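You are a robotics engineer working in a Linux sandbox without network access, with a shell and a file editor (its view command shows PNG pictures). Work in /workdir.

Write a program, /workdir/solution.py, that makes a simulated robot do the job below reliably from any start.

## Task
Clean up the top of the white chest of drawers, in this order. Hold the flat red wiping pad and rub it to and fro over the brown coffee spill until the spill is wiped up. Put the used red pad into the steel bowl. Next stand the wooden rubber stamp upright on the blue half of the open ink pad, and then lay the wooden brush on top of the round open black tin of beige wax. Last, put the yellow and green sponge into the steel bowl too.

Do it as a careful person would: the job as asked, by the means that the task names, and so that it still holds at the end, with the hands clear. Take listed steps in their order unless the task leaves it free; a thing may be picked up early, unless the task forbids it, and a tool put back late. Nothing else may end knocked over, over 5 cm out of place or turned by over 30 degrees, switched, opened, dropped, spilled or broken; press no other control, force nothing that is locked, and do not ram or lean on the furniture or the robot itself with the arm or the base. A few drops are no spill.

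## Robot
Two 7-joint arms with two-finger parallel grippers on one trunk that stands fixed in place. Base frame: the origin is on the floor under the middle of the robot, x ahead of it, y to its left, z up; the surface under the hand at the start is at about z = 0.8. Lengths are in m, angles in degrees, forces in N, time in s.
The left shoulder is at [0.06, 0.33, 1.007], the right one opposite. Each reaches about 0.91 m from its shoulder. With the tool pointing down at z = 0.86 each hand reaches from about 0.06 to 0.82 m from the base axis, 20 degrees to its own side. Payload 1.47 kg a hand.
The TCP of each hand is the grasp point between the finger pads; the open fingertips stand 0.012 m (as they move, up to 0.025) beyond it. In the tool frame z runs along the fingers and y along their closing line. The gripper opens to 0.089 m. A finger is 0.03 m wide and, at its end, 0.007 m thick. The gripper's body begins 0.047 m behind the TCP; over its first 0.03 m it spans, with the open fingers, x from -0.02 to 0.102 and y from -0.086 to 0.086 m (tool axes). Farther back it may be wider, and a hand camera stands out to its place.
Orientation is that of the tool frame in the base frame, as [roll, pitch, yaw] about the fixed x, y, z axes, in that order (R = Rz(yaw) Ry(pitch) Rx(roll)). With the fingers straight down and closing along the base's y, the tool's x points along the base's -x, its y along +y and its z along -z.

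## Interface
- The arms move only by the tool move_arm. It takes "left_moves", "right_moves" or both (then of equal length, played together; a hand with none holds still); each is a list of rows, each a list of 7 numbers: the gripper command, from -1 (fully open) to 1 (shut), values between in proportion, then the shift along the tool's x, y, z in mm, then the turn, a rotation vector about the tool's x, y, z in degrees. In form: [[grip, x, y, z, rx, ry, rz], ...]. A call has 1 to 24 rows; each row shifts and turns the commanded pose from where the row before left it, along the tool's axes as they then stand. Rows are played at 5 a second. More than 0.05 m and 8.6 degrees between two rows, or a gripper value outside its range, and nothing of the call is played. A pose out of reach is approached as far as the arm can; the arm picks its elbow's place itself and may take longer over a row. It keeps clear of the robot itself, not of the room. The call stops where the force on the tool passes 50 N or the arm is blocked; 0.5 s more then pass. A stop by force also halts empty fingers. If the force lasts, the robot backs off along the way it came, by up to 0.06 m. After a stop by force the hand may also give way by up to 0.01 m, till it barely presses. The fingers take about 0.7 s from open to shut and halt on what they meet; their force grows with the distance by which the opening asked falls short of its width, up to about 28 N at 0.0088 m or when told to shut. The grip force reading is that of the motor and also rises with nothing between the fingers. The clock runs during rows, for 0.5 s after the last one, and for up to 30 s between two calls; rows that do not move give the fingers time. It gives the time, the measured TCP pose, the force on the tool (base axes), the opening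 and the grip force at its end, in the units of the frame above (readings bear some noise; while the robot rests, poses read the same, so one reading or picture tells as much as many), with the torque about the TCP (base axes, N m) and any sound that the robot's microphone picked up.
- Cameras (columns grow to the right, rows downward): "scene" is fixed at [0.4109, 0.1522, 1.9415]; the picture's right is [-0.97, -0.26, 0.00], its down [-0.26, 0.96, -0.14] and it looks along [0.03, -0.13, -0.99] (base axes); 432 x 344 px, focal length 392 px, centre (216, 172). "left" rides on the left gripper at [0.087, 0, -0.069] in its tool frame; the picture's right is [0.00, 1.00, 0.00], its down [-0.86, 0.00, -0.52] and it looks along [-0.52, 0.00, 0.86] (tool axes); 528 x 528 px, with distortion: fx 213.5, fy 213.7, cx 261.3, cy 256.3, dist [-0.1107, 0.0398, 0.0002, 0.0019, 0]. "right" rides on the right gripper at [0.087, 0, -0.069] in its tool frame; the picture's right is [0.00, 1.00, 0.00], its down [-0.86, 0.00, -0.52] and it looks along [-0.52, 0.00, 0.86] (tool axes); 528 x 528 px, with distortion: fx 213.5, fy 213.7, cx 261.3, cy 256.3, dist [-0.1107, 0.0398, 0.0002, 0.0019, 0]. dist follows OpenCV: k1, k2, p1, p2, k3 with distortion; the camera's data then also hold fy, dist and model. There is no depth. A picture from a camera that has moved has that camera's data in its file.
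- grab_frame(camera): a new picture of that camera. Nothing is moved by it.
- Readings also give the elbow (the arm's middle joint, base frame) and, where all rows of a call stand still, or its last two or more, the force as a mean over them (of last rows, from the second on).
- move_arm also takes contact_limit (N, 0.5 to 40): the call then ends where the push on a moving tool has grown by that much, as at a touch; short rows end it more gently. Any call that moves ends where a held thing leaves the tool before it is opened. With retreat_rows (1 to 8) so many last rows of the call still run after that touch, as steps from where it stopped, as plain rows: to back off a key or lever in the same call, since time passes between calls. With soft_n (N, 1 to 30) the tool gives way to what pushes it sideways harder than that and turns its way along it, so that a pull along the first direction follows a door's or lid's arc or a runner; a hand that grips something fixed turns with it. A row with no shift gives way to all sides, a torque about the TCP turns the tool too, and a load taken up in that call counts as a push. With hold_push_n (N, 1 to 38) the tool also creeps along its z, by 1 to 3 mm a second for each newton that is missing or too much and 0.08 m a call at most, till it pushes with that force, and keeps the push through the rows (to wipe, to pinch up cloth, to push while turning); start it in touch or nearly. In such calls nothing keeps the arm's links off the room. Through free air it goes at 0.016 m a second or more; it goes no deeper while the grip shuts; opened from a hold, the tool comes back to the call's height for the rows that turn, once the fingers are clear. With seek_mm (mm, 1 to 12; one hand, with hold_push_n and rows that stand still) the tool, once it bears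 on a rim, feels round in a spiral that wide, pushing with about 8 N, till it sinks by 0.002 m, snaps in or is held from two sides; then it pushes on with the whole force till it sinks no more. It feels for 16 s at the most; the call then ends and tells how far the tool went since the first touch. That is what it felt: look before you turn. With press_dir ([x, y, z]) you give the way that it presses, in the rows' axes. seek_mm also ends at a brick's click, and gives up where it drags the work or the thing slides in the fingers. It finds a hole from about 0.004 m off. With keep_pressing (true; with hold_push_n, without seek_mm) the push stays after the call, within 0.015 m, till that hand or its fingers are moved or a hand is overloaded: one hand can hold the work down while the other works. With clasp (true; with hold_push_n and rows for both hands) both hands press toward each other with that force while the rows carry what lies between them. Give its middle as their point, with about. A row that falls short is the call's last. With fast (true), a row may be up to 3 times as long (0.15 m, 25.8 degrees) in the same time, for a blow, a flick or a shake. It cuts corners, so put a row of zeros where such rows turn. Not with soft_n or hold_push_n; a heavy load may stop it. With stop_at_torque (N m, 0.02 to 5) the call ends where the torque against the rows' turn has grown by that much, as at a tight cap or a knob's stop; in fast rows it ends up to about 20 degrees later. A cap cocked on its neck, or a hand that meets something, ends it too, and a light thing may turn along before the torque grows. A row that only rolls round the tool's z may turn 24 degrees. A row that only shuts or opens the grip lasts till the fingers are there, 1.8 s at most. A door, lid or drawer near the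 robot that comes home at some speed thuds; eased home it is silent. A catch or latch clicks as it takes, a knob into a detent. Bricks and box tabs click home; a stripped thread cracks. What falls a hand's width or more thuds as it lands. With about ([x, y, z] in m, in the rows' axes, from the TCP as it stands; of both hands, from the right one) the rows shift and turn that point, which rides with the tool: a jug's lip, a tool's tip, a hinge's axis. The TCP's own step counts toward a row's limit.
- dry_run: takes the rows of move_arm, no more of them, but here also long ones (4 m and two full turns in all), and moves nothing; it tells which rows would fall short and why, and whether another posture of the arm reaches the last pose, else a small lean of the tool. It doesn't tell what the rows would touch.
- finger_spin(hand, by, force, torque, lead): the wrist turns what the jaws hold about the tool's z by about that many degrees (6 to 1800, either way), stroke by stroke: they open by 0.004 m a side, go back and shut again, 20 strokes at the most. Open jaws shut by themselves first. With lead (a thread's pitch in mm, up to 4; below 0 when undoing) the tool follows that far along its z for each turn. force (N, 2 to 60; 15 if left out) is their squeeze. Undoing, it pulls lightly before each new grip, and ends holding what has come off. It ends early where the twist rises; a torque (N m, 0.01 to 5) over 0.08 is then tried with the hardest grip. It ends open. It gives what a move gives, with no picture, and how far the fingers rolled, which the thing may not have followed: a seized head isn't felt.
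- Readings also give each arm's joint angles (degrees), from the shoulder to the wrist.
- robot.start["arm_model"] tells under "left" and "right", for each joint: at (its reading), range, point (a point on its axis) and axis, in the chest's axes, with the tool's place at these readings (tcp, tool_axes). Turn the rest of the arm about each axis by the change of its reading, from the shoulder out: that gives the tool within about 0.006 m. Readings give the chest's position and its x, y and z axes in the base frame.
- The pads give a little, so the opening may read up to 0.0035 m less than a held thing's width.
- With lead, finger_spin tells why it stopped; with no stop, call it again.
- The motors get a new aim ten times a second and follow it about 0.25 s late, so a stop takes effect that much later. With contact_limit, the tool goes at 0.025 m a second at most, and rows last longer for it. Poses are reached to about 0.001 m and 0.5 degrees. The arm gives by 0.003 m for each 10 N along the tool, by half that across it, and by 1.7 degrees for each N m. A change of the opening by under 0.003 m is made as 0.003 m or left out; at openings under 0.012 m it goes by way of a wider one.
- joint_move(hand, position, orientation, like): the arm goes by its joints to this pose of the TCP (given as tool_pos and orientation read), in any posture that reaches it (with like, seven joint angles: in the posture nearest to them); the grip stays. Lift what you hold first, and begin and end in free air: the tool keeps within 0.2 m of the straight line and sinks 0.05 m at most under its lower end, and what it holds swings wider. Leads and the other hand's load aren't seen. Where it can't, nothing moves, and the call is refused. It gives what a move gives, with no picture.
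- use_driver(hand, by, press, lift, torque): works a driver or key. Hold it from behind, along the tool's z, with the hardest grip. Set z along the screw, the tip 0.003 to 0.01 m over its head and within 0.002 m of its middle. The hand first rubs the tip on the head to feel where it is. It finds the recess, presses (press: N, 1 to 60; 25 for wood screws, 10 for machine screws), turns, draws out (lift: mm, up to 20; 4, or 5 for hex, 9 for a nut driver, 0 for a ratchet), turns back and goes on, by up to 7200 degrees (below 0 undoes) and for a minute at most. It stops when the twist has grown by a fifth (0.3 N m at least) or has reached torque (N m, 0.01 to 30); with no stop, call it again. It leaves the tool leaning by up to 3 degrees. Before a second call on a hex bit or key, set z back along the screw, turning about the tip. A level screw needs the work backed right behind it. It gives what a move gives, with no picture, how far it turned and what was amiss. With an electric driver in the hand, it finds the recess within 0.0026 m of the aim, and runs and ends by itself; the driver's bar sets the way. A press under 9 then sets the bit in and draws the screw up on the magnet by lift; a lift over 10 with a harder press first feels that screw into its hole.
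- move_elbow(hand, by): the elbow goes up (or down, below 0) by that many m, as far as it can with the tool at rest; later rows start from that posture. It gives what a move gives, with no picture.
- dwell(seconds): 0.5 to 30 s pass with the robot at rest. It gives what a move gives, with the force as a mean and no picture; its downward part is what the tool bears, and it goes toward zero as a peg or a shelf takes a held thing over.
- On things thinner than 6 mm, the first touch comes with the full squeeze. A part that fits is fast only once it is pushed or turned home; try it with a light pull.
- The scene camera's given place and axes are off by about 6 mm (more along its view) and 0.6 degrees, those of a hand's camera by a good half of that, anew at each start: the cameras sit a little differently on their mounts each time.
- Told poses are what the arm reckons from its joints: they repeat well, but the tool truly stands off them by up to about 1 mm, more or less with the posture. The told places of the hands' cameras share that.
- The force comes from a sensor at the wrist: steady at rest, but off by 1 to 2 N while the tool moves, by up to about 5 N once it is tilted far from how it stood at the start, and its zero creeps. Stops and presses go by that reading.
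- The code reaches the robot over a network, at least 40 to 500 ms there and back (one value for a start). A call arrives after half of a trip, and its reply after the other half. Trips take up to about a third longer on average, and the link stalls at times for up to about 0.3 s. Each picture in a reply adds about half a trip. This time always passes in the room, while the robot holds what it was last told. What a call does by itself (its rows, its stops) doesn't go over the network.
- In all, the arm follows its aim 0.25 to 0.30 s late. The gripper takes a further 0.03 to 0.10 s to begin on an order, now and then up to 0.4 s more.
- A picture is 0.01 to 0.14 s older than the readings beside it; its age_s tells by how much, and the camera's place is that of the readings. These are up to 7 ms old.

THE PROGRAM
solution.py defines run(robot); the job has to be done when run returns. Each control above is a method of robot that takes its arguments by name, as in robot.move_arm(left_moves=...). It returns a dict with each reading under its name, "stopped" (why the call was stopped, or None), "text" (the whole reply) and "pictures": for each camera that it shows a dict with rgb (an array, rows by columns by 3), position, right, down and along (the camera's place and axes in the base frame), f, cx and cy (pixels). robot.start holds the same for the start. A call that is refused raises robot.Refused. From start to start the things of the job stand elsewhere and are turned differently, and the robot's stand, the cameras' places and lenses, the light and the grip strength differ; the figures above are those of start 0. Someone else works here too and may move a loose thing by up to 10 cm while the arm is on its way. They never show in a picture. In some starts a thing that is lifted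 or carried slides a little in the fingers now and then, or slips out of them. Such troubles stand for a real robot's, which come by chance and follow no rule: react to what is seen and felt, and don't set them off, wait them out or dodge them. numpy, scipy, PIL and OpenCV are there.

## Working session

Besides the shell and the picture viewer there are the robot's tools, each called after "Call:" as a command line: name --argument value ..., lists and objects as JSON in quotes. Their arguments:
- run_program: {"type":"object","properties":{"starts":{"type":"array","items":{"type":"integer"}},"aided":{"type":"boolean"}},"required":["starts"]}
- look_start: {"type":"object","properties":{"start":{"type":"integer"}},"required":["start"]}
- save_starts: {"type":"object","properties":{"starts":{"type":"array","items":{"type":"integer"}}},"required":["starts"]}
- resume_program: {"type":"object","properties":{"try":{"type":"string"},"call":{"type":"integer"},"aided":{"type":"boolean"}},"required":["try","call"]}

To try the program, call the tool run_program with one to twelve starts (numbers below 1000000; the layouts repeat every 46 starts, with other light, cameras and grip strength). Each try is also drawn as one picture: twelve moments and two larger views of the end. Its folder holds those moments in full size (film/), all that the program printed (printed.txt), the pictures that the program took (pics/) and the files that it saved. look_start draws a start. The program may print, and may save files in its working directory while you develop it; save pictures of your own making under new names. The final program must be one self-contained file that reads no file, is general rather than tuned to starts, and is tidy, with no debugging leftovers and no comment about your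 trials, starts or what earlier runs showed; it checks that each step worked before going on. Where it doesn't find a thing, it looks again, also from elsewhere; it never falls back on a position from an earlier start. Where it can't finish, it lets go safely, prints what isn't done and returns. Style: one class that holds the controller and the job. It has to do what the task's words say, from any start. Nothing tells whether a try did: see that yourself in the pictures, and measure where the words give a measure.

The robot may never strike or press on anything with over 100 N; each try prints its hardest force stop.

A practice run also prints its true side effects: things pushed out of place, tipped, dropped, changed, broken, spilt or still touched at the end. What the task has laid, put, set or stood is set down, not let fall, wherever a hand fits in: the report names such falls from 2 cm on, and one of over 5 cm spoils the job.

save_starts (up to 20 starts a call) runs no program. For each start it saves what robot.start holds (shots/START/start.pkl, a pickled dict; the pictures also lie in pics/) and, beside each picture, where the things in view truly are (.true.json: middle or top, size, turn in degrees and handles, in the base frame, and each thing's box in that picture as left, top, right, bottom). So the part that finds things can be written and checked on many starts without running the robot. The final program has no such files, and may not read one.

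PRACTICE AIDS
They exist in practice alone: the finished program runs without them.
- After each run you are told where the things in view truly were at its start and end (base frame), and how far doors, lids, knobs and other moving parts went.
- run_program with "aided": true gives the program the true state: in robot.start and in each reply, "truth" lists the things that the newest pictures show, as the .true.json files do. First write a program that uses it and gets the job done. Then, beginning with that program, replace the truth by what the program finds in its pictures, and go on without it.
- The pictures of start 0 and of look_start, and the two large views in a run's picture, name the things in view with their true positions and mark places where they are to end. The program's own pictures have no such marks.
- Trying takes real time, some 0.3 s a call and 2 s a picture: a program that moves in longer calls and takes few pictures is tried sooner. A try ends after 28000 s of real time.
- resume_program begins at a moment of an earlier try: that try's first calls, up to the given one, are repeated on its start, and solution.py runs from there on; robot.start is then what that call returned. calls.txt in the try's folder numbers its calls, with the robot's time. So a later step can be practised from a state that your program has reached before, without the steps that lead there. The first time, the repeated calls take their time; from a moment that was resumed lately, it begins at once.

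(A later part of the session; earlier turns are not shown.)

View /workdir/view/m.png

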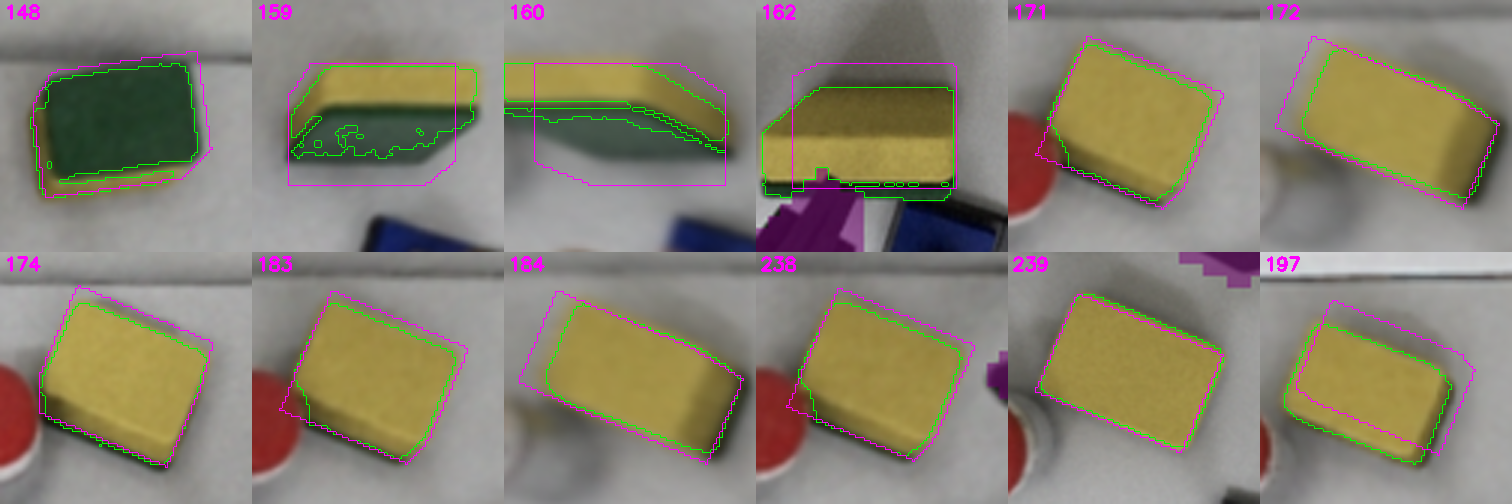

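```bash
cd /workdir && wc -l src/*.py && cat src/a_geom.py src/b_vision.py
```

```text
  383 src/a_geom.py
  205 src/b_vision.py
  177 src/c_see.py
  234 src/d_move.py
  203 src/e_plan.py
  323 src/f_job.py
 1525 total
"""Clean up the top of the chest of drawers.

The spill is wiped up with the red pad, the pad goes into the bowl, the stamp onto the ink
pad, the brush onto the wax tin and the sponge into the bowl.

Things are found by fitting their outlines to colour masks of the hand cameras' pictures,
mapped onto the plane of the top. Grasps and ways are chosen with a model of the arms and of
the room. A pose is (x, y, z, yaw, tilt, roll): with all angles 0 the fingers point down and
the camera is on the far side; tilt leans the fingertips toward the camera's side.
"""
import functools
import heapq
import itertools
import math
from collections import Counter
from contextlib import contextmanager, suppress
from types import SimpleNamespace as Record

import cv2
import numpy as np
from scipy.spatial.transform import Rotation

TOP = 0.8  # height of the chest's top
DEPTH, WIDTH = 0.49, 1.04  # its size
WALL_GAP = 0.02  # from its back edge to the wall
SHELF_DEPTH, SHELF_HEIGHT = 0.30, 1.39  # the shelf on that wall
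SIDES = {"left": 1, "right": -1}
OPEN = 0.0887  # widest gap of the fingers
UP = np.array([0.0, 0.0, 1.0])

CELL = 0.002  # grid on the plane of the top that pictures are mapped onto
ORIGIN = np.array([0.10, -0.76])
GRID = np.stack(np.mgrid[:480, :800], -1) * CELL + ORIGIN


# ---------------------------------------------------------------- geometry

def frames(angles):
    """Tool axes for (yaw, tilt, roll)."""
    angles = np.asarray(angles, float)
    turn = Rotation.from_euler("ZYX", angles.reshape(-1, 3) * [1, -1, 1], degrees=True)
    return (turn.as_matrix() * [1, -1, -1]).reshape(angles.shape[:-1] + (3, 3))


def angles_of(axes):
    """(yaw, tilt, roll) for tool axes."""
    turn = Rotation.from_matrix(axes.reshape(-1, 3, 3) * [1, -1, -1])
    return (turn.as_euler("ZYX", degrees=True) * [1, -1, 1]).reshape(axes.shape[:-2] + (3,))


def attitudes(yaw, pitch=0, roll=0):
    """The axes of a thing, for arrays of angles."""
    angles = np.stack(np.broadcast_arrays(yaw, pitch, roll), -1)
    return Rotation.from_euler("ZYX", angles, degrees=True).as_matrix()


def spin(yaw):
    """Rotation about the vertical."""
    c, s = math.cos(math.radians(yaw)), math.sin(math.radians(yaw))
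    return np.array([[c, -s, 0], [s, c, 0], [0, 0, 1.0]])


def heading(yaw):
    """Level unit vectors in these directions."""
    yaw = np.radians(yaw)
    return np.stack([np.cos(yaw), np.sin(yaw), np.zeros_like(yaw)], -1)


def bearing(vector):
    return np.degrees(np.arctan2(vector[..., 1], vector[..., 0]))


def wrap(angle, period=360):
    return (angle + period / 2) % period - period / 2


def norm(vector):
    return np.linalg.norm(vector, axis=-1)


def combinations(*choices):
    """One array for each list of choices, together running through all combinations."""
    return [grid.ravel() for grid in np.meshgrid(*choices, indexing="ij")]


def shifted(pose, shift):
    return pose + np.concatenate([shift, np.zeros_like(shift)], -1)


def lifted(pose, rise):
    """The pose backed off by this height, between straight up and along the fingers."""
    back = heading(pose[..., 3]) * np.tan(np.radians(pose[..., 4:5].clip(0) / 2))
    return shifted(pose, (UP - back) * np.asarray(rise)[..., None])


def mirrored(pose, hand):
    """A pose of the left hand, for either hand."""
    return pose * [1, SIDES[hand], 1, SIDES[hand], 1, SIDES[hand]]


def between(a, b, steps):
    """Evenly spaced poses after a, up to b."""
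    part = np.linspace(0, 1, steps + 1)[1:, None]
    return a[..., None, :] + (b - a)[..., None, :] * part


def alike(a, b):
    """Whether two poses differ by little."""
    return norm(a[:3] - b[:3]) < 0.02 and np.abs(wrap(a[3:] - b[3:])).max() < 20


def crowded(room):
    """A cost for the lack of room."""
    return np.where(room < 0.005, np.inf, 3 * (1 - room / 0.024).clip(0) ** 2)


def cheapest(costs, surcharge):
    """Pairs of total cost and index, the lowest first; surcharges are worked out only as needed."""
    order, heap = np.argsort(costs)[:np.isfinite(costs).sum()], []
    for first in range(0, len(order), 300):
        some = order[first:first + 300]
        while heap and heap[0][0] <= costs[some[0]]:
            yield heapq.heappop(heap)
        for total, i in zip(costs[some] + surcharge(some), some):
            if total < np.inf:
                heapq.heappush(heap, (total, i))
    yield from sorted(heap)


def carried(poses, points):
    """Points given in the tool frame, at these poses."""
    return points @ np.swapaxes(frames(poses[..., 3:]), -1, -2) + poses[..., None, :3]


# ---------------------------------------------------------------- the things

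def block(length, width, low, high, y=0.0):
    return np.stack(combinations([-length / 2, length / 2], [y - width / 2, y + width / 2], [low, high]), -1)


def lathe(*rings):
    """Corners of a round body, from its (radius, height) profile."""
    return np.concatenate([heading(np.arange(0, 360, 20.0)) * r + UP * z for r, z in rings])


# Convex parts; the origin is under the middle of a thing and x runs along it.
SHAPES = {
    "pad": [block(0.15, 0.10, 0, 0.009)],
    "stamp": [block(0.062, 0.032, 0, 0.02), lathe((0.008, 0.02), (0.008, 0.04)),
              lathe((0.008, 0.038), (0.016, 0.06), (0.014, 0.07), (0.006, 0.078))],
    "brush": [block(0.12, 0.036, 0, 0.036)],
    "sponge": [block(0.09, 0.06, 0, 0.032)],
    "ink pad": [block(0.11, 0.072, 0, 0.014), block(0.11, 0.072, 0, 0.007, y=0.073)],
    "tin": [lathe((0.038, 0), (0.038, 0.018))],
    "bowl": [lathe((0.068, 0), (0.113, 0.096))],
    "bottle": [lathe((0.04, 0), (0.04, 0.15)), lathe((0.055, 0.15), (0.055, 0.225))],
    "timer": [lathe((0.033, 0), (0.033, 0.062))],
    "jug": [lathe((0.048, 0), (0.064, 0.145))],
    "card": [block(0.10, 0.06, 0, 0.002)],
}
WOOD = [block(0.058, 0.026, 0.008, 0.016), lathe((0.006, 0.016), (0.006, 0.041)),
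        lathe((0.006, 0.041), (0.012, 0.052), (0.014, 0.064), (0.008, 0.074))]
BRISTLES = block(0.108, 0.03, 0.006, 0.034)
FELT = block(0.10, 0.062, 0.010, 0.014)
WAX = lathe((0.0355, 0.016))
KNOB = 0.061  # height of the middle of the stamp's knob
RIM_RADIUS, RIM_HEIGHT = 0.107, 0.095

# Hue, saturation and value ranges, with the white of the top as value 1.
COLOURS = {
    "red": [((-14, 12), (0.40, 1), (0.12, 2))],
    "blue": [((212, 250), (0.40, 1), (0.2, 2))],
    "beige": [((36, 46), (0.31, 0.54), (0.5, 2))],
    "wood": [((19, 36), (0.27, 0.66), (0.25, 2))],
    "bristle": [((33, 58), (0.11, 0.50), (0.07, 0.5)), ((33, 58), (0.11, 0.31), (0.5, 0.82))],
    "green": [((95, 160), (0.20, 1), (0.15, 1))],
    "sponge": [((95, 160), (0.20, 1), (0.15, 1)), ((43, 95), (0.42, 1), (0.2, 2))],
    "yellow": [((43, 70), (0.42, 1), (0.2, 2))],
    "brown": [((14, 36), (0.45, 1), (0.25, 1.2))],
    "stained": [((14, 42), (0.16, 1), (0.25, 1.5))],
    "pad in bowl": [((-25, 16), (0.17, 1), (0.08, 2))],
    "sponge in bowl": [((90, 175), (0.10, 1), (0.06, 0.6)), ((36, 70), (0.32, 1), (0.1, 2))],
}
LOOK_ALIKES = {"red": ["timer"], "wood": ["bottle"], "green": ["bottle"], "sponge": ["bottle", "card"]}


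def resting(colour, parts, axis=(0, 0, 0), lift=0.0, period=180, doubt=0.0):
    """One way for a thing to rest: how it is tipped, and which parts show which colour."""
    tip = Rotation.from_rotvec(axis, degrees=True).as_matrix()
    return Record(colour=colour, parts=parts, tip=tip, lift=lift, period=period, doubt=doubt)


RESTS = {
    "pad": [resting("red", SHAPES["pad"])],
    "ink pad": [resting("blue", [FELT])],
    "tin": [resting("beige", [WAX], period=0)],
    "brush": [resting("bristle", [BRISTLES])],
    "stamp": [resting("wood", WOOD),
              resting("wood", WOOD, (90, 0, 0), 0.016, 360, 0.03),
              resting("wood", WOOD, (0, 90, 0), 0.031, 360, 0.06),
              resting("wood", WOOD, (0, 110, 0), 0.036, 360, 0.06)],
    "sponge": [resting("green", [block(0.088, 0.058, 0.025, 0.032)]),
               resting("sponge", SHAPES["sponge"], doubt=0.3),
               resting("sponge", SHAPES["sponge"], (90, 0, 0), 0.03, doubt=0.35)],
    "bottle": [resting("green", [lathe((0.03, 0), (0.032, 0.1), (0.014, 0.16))], period=0)],
    "timer": [resting("red", [lathe((0.029, 0.04), (0.027, 0.056))], period=0)],
    "jug": [resting("glass", [lathe((0.045, 0), (0.058, 0.145))], period=0)],
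    "card": [resting("yellow", SHAPES["card"])],
}

# Finger gaps: round a thing, asked for to grip it, read while it is held, and to let it go.
GRIPS = {
    "pad": Record(open=OPEN, shut=0.0, held=(0.003, 0.03), release=OPEN),
    "stamp": Record(open=0.064, shut=0.0, held=(0.022, 0.038), release=0.056),
    "brush": Record(open=0.064, shut=0.0, held=(0.028, 0.046), release=0.05),
    "sponge": Record(open=OPEN, shut=0.042, held=(0.02, 0.06), release=0.08),
}

# The pad is held by a fold at one end; its other half is a flap beside the fingers. Along
# the closing line from the TCP toward the flap: what lies on the top, and what wipes.
PAD_SPAN, PAD_HALF = (-0.03, 0.08), 0.053
WIPE_SPAN, WIPE_HALF = (0.004, 0.064), 0.044
PAD_HANG = 0.105  # how far the flap hangs below the TCP
HANGING_PAD = block(0.04, 0.1, -PAD_HANG, 0.0)
WIPE_HEIGHT = 0.03  # of the TCP over the top while it wipes
SPECK = 0.00004  # an area too small to tell from the grain of a picture


def placed(thing, parts=None):
    """The corners of a thing's parts in the base frame."""
    return [part @ thing.axes.T + thing.at for part in parts or SHAPES[thing.name]]


def prism(corners):
    """An upright box or cylinder round these corners."""
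    flat = corners[:, :2].astype(np.float32)
    middle, size, yaw = cv2.minAreaRect(flat)
    centre, radius = cv2.minEnclosingCircle(flat)
    box = Record(at=np.array(middle), yaw=yaw, half=np.array(size) / 2, radius=0.0,
                 bottom=corners[:, 2].min(), top=corners[:, 2].max())
    if math.pi * radius ** 2 < size[0] * size[1]:
        box.at, box.half, box.radius = np.array(centre), np.zeros(2), radius
    return box


def beside(box, points):
    """Level distance of points from a prism; below 0 inside it."""
    local = np.abs((points[..., :2] - box.at) @ spin(box.yaw)[:2, :2]) - box.half
    u, v = local[..., 0], local[..., 1]
    return np.hypot(u.clip(0), v.clip(0)) + np.maximum(u, v).clip(None, 0) - box.radius


# ---------------------------------------------------------------- the arms

def arm_model(start, hand):
    given = start["arm_model"][hand]
    chest = np.array(start["chest position"])
    axis = np.array(given["axis"]) / norm(np.array(given["axis"]))[:, None]
    return Record(zero=np.radians(given["at"]), limits=np.radians(given["range"]), axis=axis,
                  cross=np.array([np.cross(np.eye(3), a) for a in axis]),
                  point=np.array(given["point"]) + chest, tcp=np.array(given["tcp"]) + chest,
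                  tool=np.array(given["tool_axes"]).T, shoulder=np.array(given["point"][0]) + chest)


def forward(arm, joints):
    """TCP, tool axes, and a point and the axis of each joint, for rows of joint angles."""
    turn = (joints - arm.zero)[..., None, None]
    steps = np.eye(3) + np.sin(turn) * arm.cross + (1 - np.cos(turn)) * (arm.cross @ arm.cross)
    axes, shift = np.broadcast_to(np.eye(3), (len(joints), 3, 3)), 0.0
    points, lines = np.empty((2, len(joints), 7, 3))
    for i in range(7):
        points[:, i], lines[:, i] = axes @ arm.point[i] + shift, axes @ arm.axis[i]
        axes = axes @ steps[:, i]
        shift = points[:, i] - axes @ arm.point[i]
    return axes @ arm.tcp + shift, axes @ arm.tool, points, lines


def inverse(arm, joints, poses, rounds, ease=0.0):
    """Damped least squares toward the poses; ease untwists the arm as far as they allow."""
    wanted = frames(poses[:, 3:])
    for _ in range(rounds):
        tcp, axes, points, lines = forward(arm, joints)
        turn = Rotation.from_matrix(wanted @ axes.transpose(0, 2, 1)).as_rotvec()
        error = np.c_[poses[:, :3] - tcp, 0.3 * turn]
        miss = norm(error)
        error *= np.minimum(1, 0.1 / (miss + 1e-9))[:, None]
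        slope = np.concatenate([np.cross(lines, tcp[:, None] - points), 0.3 * lines], 2)
        free = -ease * joints * [0, 0, 1, 0, 0.5, 0, 0]
        error -= (free[:, None] @ slope)[:, 0]
        gain = np.linalg.solve(slope.transpose(0, 2, 1) @ slope + 1e-4 * np.eye(6), error[..., None])
        joints = (joints + free + (slope @ gain)[..., 0]).clip(*arm.limits.T)
    return joints, miss


def easy_posture(arm, pose):
    """The posture with the elbow up and the wrist untwisted that reaches a pose."""
    sense, out = arm.axis[0, 2], bearing(pose[:3] - arm.shoulder)
    joints = np.radians([[sense * out, 10, 0, 100, 0, 80, -sense * wrap(pose[3] - out)]])
    joints, _ = inverse(arm, joints, pose[None], 40, ease=0.2)
    return inverse(arm, joints, pose[None], 5)[0][0]


def follow(arm, joints, ways):
    """The postures that the arm takes along each way, and whether it keeps up with the way."""
    joints = np.tile(joints, (len(ways), 1))
    postures, sound = [], np.ones(len(ways), bool)
    for poses in ways.transpose(1, 0, 2):
        after, miss = inverse(arm, joints, poses, 3)
        sound &= (miss < 0.002) & (np.abs(after - joints).max(1) < 0.6)
        joints = after
        postures.append(joints)
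    slack = np.minimum(joints - arm.limits[:, 0], arm.limits[:, 1] - joints).min(1)
    return np.stack(postures, 1), sound & (slack > 0.1)


def stretch(arm, poses):
    """The least distance from shoulder to wrist that these poses need; the arm has 0.648 m."""
    along = frames(poses[..., 3:])[..., 2]
    span = poses[..., :3] - 0.247 * along - arm.shoulder
    axial = (span * along).sum(-1)
    return np.hypot(np.sqrt(norm(span) ** 2 - axial ** 2) - 0.076, axial)


def finger_reach(gap):
    """How far the fingertips stand beyond the TCP; they swing forward as they close."""
    return math.sqrt(0.055 ** 2 - (gap / 2 - 0.0088) ** 2) - 0.030


def rod(a, b, radius):
    """Balls (x, y, z, radius) in a row."""
    count = 1 + math.ceil(norm(np.subtract(b, a)) / max(1.5 * radius, 0.011))
    return np.c_[np.linspace(a, b, count), np.full(count, radius)]


def packed(corners, radius):
    """Balls that fill the box round these corners."""
    low, high = corners.min(0), corners.max(0)
    inset = np.minimum(radius, (high - low) / 2)
    rows = [np.linspace(a, b, 1 + math.ceil((b - a) / (2.2 * radius))) for a, b in zip(low + inset, high - inset)]
    return np.stack(combinations(*rows, [1.25 * radius]), -1)


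def hand_balls(gap):
    """The gripper with its camera and the wrist, as balls in the tool frame."""
    inner, tip = gap / 2, finger_reach(gap)
    knuckle = 0.042 + 0.75 * inner
    half = [rod((x, inner + 0.004, tip - 0.004), (x, inner + 0.009, tip - 0.048), 0.004) for x in (-0.011, 0, 0.011)]
    for x in (-0.008, 0.008):
        half += [rod((x, inner + 0.012, tip - 0.054), (x, knuckle, tip - 0.068), 0.01),
                 rod((x, knuckle - 0.012, tip - 0.08), (x, 0.045, -0.085), 0.01),
                 rod((2 * x, 0.006, -0.051), (2 * x, 0.044, -0.051), 0.008)]
    half = np.concatenate(half)
    return np.concatenate([
        half, half * [1, -1, 1, 1],
        rod((0, -0.026, -0.074), (0, 0.026, -0.074), 0.028), rod((0, -0.018, -0.11), (0, 0.018, -0.11), 0.037),
        rod((0, 0, -0.16), (0, 0, -0.25), 0.05), rod((-0.043, 0, -0.087), (-0.043, 0, -0.105), 0.018),
        rod((0.094, 0, -0.064), (0.094, 0, -0.086), 0.019), rod((0.045, 0, -0.117), (0.075, 0, -0.103), 0.01)])


CAMERA = np.array([0.087, 0, -0.069])
HAND_BULK = np.array([[0, 0, -0.04, 0.09], [0.08, 0, -0.08, 0.045], [0, 0, -0.14, 0.06], [0, 0, -0.23, 0.06]])
LINK_RADII = np.array([0.07] * 4 + [0.06] * 5 + [0.07] * 2 + [0.05])


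def arm_balls(arm, joints, tool_balls):
    """Centres and radii of balls that cover the arm and its tool, for rows of joint angles."""
    tcp, axes, points, lines = forward(arm, joints)
    shoulder, elbow, wrist, forearm = points[:, 0], points[:, 3], points[:, 4], lines[:, 4]
    crook = wrist + forearm * ((elbow - wrist) * forearm).sum(1, keepdims=True)
    links = [between(shoulder, elbow, 4), between(crook, wrist, 7), between(wrist, tcp - 0.247 * axes[..., 2], 2)[:, :1]]
    tool = tool_balls[:, :3] @ axes.transpose(0, 2, 1) + tcp[:, None]
    return np.concatenate(links + [tool], 1), np.r_[LINK_RADII, tool_balls[:, 3]]


def unhidden(eye, points, centres, radii):
    """Which points the eye sees past these balls."""
    toward, rays = centres - eye, points - eye
    far = norm(toward)
    apart = (far > radii + 0.015) & (centres[:, 2] + radii > points[..., 2].min())
    cones = np.sqrt(1 - (radii[apart] / far[apart]) ** 2)
    cosines = (rays / norm(rays)[..., None]).astype(np.float32) @ (toward[apart] / far[apart, None]).T.astype(np.float32)
    return (cosines < cones).all(-1)


# ---------------------------------------------------------------- pictures

def pixels(picture, points):
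    """Where points appear in a picture; far outside it if they are behind the camera."""
    offset = points - picture["position"]
    depth = offset @ picture["along"]
    x, y = (offset @ picture[axis] / np.maximum(depth, 1e-3) for axis in ("right", "down"))
    k1, k2, p1, p2, k3 = picture.get("dist", np.zeros(5))
    square = np.minimum(x * x + y * y, 100)
    gain = 1 + square * (k1 + square * (k2 + square * k3))
    u = picture["cx"] + picture["f"] * (x * gain + 2 * p1 * x * y + p2 * (square + 2 * x * x))
    v = picture["cy"] + picture.get("fy", picture["f"]) * (y * gain + p1 * (square + 2 * y * y) + 2 * p2 * x * y)
    return np.where(depth > 1e-3, u, -1e4), v


def in_frame(picture, u, v):
    rows, columns = picture["rgb"].shape[:2]
    return (u > 1) & (u < columns - 2) & (v > 1) & (v < rows - 2)


def on_top(flat, height=0.0):
    return np.concatenate([flat, np.full_like(flat[..., :1], TOP + height)], -1)


def grown(mask, distance):
    """The mask widened by a distance, or narrowed by one below 0."""
    size = 2 * round(abs(distance) / CELL) + 1
    disc = cv2.getStructuringElement(cv2.MORPH_ELLIPSE, (size, size))
    return (cv2.dilate if distance > 0 else cv2.erode)(mask.astype(np.uint8), disc) > 0


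def make_view(picture, centres, radii, top):
    """A picture mapped onto the grid and balanced so that the top is white.

    The balls are what of the robot may hide the top; top marks the cells that belong to it.
    """
    eye = np.array(picture["position"])
    u, v = pixels(picture, on_top(GRID))
    rgb = cv2.GaussianBlur(picture["rgb"].astype(np.float32), (0, 0), 0.7)
    rgb = cv2.remap(rgb, u.astype(np.float32), v.astype(np.float32), cv2.INTER_LINEAR)
    clear = unhidden(eye, on_top(GRID[2::4, 2::4]), centres, radii + 0.003)
    seen = in_frame(picture, u, v) & clear.repeat(4, 0).repeat(4, 1)
    sample = rgb[::3, ::3][(seen & top)[::3, ::3]]
    if len(sample) < 300:
        sample = picture["rgb"][::4, ::4].reshape(-1, 3).astype(np.float32)
    light = sample.sum(1) + 1
    bright = sample[light >= np.percentile(light, 40)]
    rgb /= np.median(bright, 0) + 1e-3
    hue, saturation, value = cv2.split(cv2.cvtColor(rgb, cv2.COLOR_RGB2HSV))
    return Record(eye=eye, rgb=rgb, seen=seen, hsv=(wrap(hue - 120) + 120, saturation, value), masks={})


def coloured(view, colour):
    """The cells of a view that show a colour; clear glass is only a faint lack of red."""
    if colour not in view.masks:
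        if colour == "glass":
            red, green, _ = cv2.split(cv2.GaussianBlur(view.rgb, (0, 0), 2))
            mask = (green > 1.009 * red) & (green < 1.09 * red) & (green > 0.55)
        else:
            mask = np.any([np.all([(a >= low) & (a <= high) for a, (low, high) in zip(view.hsv, ranges)], 0)
                           for ranges in COLOURS[colour]], 0)
        view.masks[colour] = mask & view.seen
    return view.masks[colour]


def cast(view, points):
    """The grid cells in front of which points appear in a view, as (row, column)."""
    scale = (view.eye[2] - TOP) / np.maximum(view.eye[2] - points[..., 2:], 0.02)
    return (view.eye[:2] + (points[..., :2] - view.eye[:2]) * scale - ORIGIN) / CELL


def outline(view, parts, window=(slice(0, GRID.shape[0]), slice(0, GRID.shape[1]))):
    """The cells of a window that convex parts cover in a view."""
    rows, columns = window
    mask = np.zeros((rows.stop - rows.start, columns.stop - columns.start), np.uint8)
    for part in parts:
        corners = (cast(view, part) - (rows.start, columns.start))[:, ::-1]
        cv2.fillConvexPoly(mask, cv2.convexHull((corners * 16).astype(np.int32)), 1, shift=4)
    return mask


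def in_view(thing, views):
    """The largest share of a thing's outline that any of the views takes in."""
    masks = [outline(view, placed(thing, thing.rest.parts)) > 0 for view in views]
    return max((mask & view.seen).sum() / max(mask.sum(), 1) for mask, view in zip(masks, views))


def window_round(cells, margin):
    low = (cells.min(0) - margin / CELL).clip(0, np.subtract(GRID.shape[:2], 1)).astype(int)
    high = (cells.max(0) + margin / CELL).clip(low + 1, GRID.shape[:2]).astype(int)
    return slice(low[0], high[0]), slice(low[1], high[1])


def posed(name, rest, x, y, yaw, floor):
    return Record(name=name, rest=rest, yaw=yaw, floor=floor, axes=spin(yaw) @ rest.tip,
                  at=np.array([x, y, TOP + floor + rest.lift]))


def fit(name, rest, views, evidence, middle, floor):
    """The pose near a middle whose outline best matches the evidence (+1 for, -1 against).

    Its quality is the share of the outline that has the colour, less that of a band round it.
    """
    corners = np.concatenate(rest.parts) @ rest.tip.T
    centre = (corners.min(0) + corners.max(0)) / 2
    radius = norm((corners - centre)[:, :2]).max()
    bounds = block(2 * radius, 2 * radius, 0, corners[:, 2].max() + rest.lift) + on_top(middle, floor)
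    windows = [window_round(cast(view, bounds), 0.04) for view in views]
    weights = [(view.eye[2] - TOP) ** -2 for view in views]

    def thing_at(guess):
        return posed(name, rest, *(guess[:2] - (spin(guess[2]) @ centre)[:2]), guess[2], floor)

    def masks(guess):
        parts = placed(thing_at(guess), rest.parts)
        return [outline(view, parts, window) for view, window in zip(views, windows)]

    def total(found, maps):
        return sum(w * float((m * e[window]).sum()) for w, m, e, window in zip(weights, found, maps, windows))

    def score(guess):
        return total(masks(guess), evidence)

    best = max((np.r_[middle, yaw] for yaw in range(0, max(rest.period, 1), 20)), key=score)
    high = score(best)
    for size in (8, 4, 2, 1, 0.5):
        steps = np.diag([0.001, 0.001, 1.5])[:3 if rest.period else 2] * size
        for _ in range(6):
            value, guess = max(((score(g), g) for g in best + np.r_[steps, -steps]), key=lambda pair: pair[0])
            if value <= high:
                break
            high, best = value, guess
    inside = masks(best)
    band = [grown(mask, 0.014) & ~grown(mask, 0.005) for mask in inside]
    hits, known = [e > 0 for e in evidence], [e != 0 for e in evidence]
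    thing = thing_at(best)
    thing.shown = max(float((m * k[w]).sum()) / max(m.sum(), 1) for m, k, w in zip(inside, known, windows))
    thing.quality = (total(inside, hits) / (total(inside, known) + 1) - rest.doubt
                     - 1.5 * total(band, hits) / (total(band, known) + 1))
    return thing


def blobs(mask, least):
    """The connected patches of a mask with at least this area, the largest first."""
    count, labels, stats, _ = cv2.connectedComponentsWithStats(mask.astype(np.uint8))
    order = 1 + np.argsort(-stats[1:count, cv2.CC_STAT_AREA])
    return [labels == i for i in order if stats[i, cv2.CC_STAT_AREA] * CELL ** 2 >= least]


def slopes(view):
    """The change of log brightness along x and y, 0 where the view sees nothing."""
    level = cv2.GaussianBlur(np.log(view.rgb.mean(2) + 0.05), (0, 0), 0.8)
    sound = grown(view.seen, -0.006)
    return [change * sound for change in np.gradient(level)], sound


def find_top(views):
    """The x of the front edge and the y of the right edge of the chest's top.

    They are where two straight edges lie the size of the top apart, with plain white between.
    """
    edges = []
    for axis, size, across in ((0, DEPTH, (-0.3, 0.4)), (1, WIDTH, (0.36, 0.7))):
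        line, other = GRID[:, 0, 0] if axis == 0 else GRID[0, :, 1], GRID[..., 1 - axis]
        edge, white, known = np.zeros((3, len(line)))
        for view in views:
            change, sound = slopes(view)
            usable = sound & (other > across[0]) & (other < across[1])
            edge += np.abs((change[axis].clip(-0.04, 0.04) * usable).sum(1 - axis))
            white += (usable & (view.hsv[1] < 0.07) & (np.abs(view.hsv[2] - 1) < 0.2)).sum(1 - axis)
            known += usable.sum(1 - axis)
        span = round(size / CELL)
        plain = np.convolve(white / (known + 1), np.ones(span) / span, "valid")[:-1]
        edges.append(float(line[np.argmax(np.sqrt(edge[:-span] * edge[span:]) * plain ** 4)]))
    return edges


def find_rim(views, allowed):
    """The middle of the bowl, from the ring of edges that its rim shows, and the match."""
    reach = round(0.125 / CELL)
    x, y = np.mgrid[-reach:reach + 1, -reach:reach + 1] * CELL
    ring = np.exp(-((np.hypot(x, y) - RIM_RADIUS) / 0.006) ** 2)
    ring /= ring.sum()
    twice = 2 * np.arctan2(y, x)
    match, known = np.zeros((2,) + GRID.shape[:2], np.float32)
    for view in views:
        (dx, dy), sound = slopes(view)
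        square = dx * dx + dy * dy + 0.025 ** 2
        cells = cast(view, on_top(GRID, RIM_HEIGHT)).astype(np.float32)
        layers = np.stack([(dx * dx - dy * dy) / square, 2 * dx * dy / square, sound], -1).astype(np.float32)
        layers = cv2.split(cv2.remap(layers, cells[..., 1], cells[..., 0], cv2.INTER_LINEAR))
        for layer, kernel in zip(layers, (np.cos(twice), np.sin(twice))):
            match += cv2.filter2D(layer, -1, ring * kernel, borderType=cv2.BORDER_CONSTANT)
        known += cv2.filter2D(layers[2], -1, ring, borderType=cv2.BORDER_CONSTANT)
    quality = match / (known + 0.3) * allowed
    best = np.unravel_index(np.argmax(quality), quality.shape)
    return GRID[best], float(quality[best])


def lid_brightness(ink_pad, views):
    """How bright the views are where this pose of the ink pad puts its black lid."""
    values = [view.hsv[2][(outline(view, placed(ink_pad)[1:]) > 0) & view.seen] for view in views]
    return np.concatenate(values + [np.full(50, 0.6)]).mean()
```

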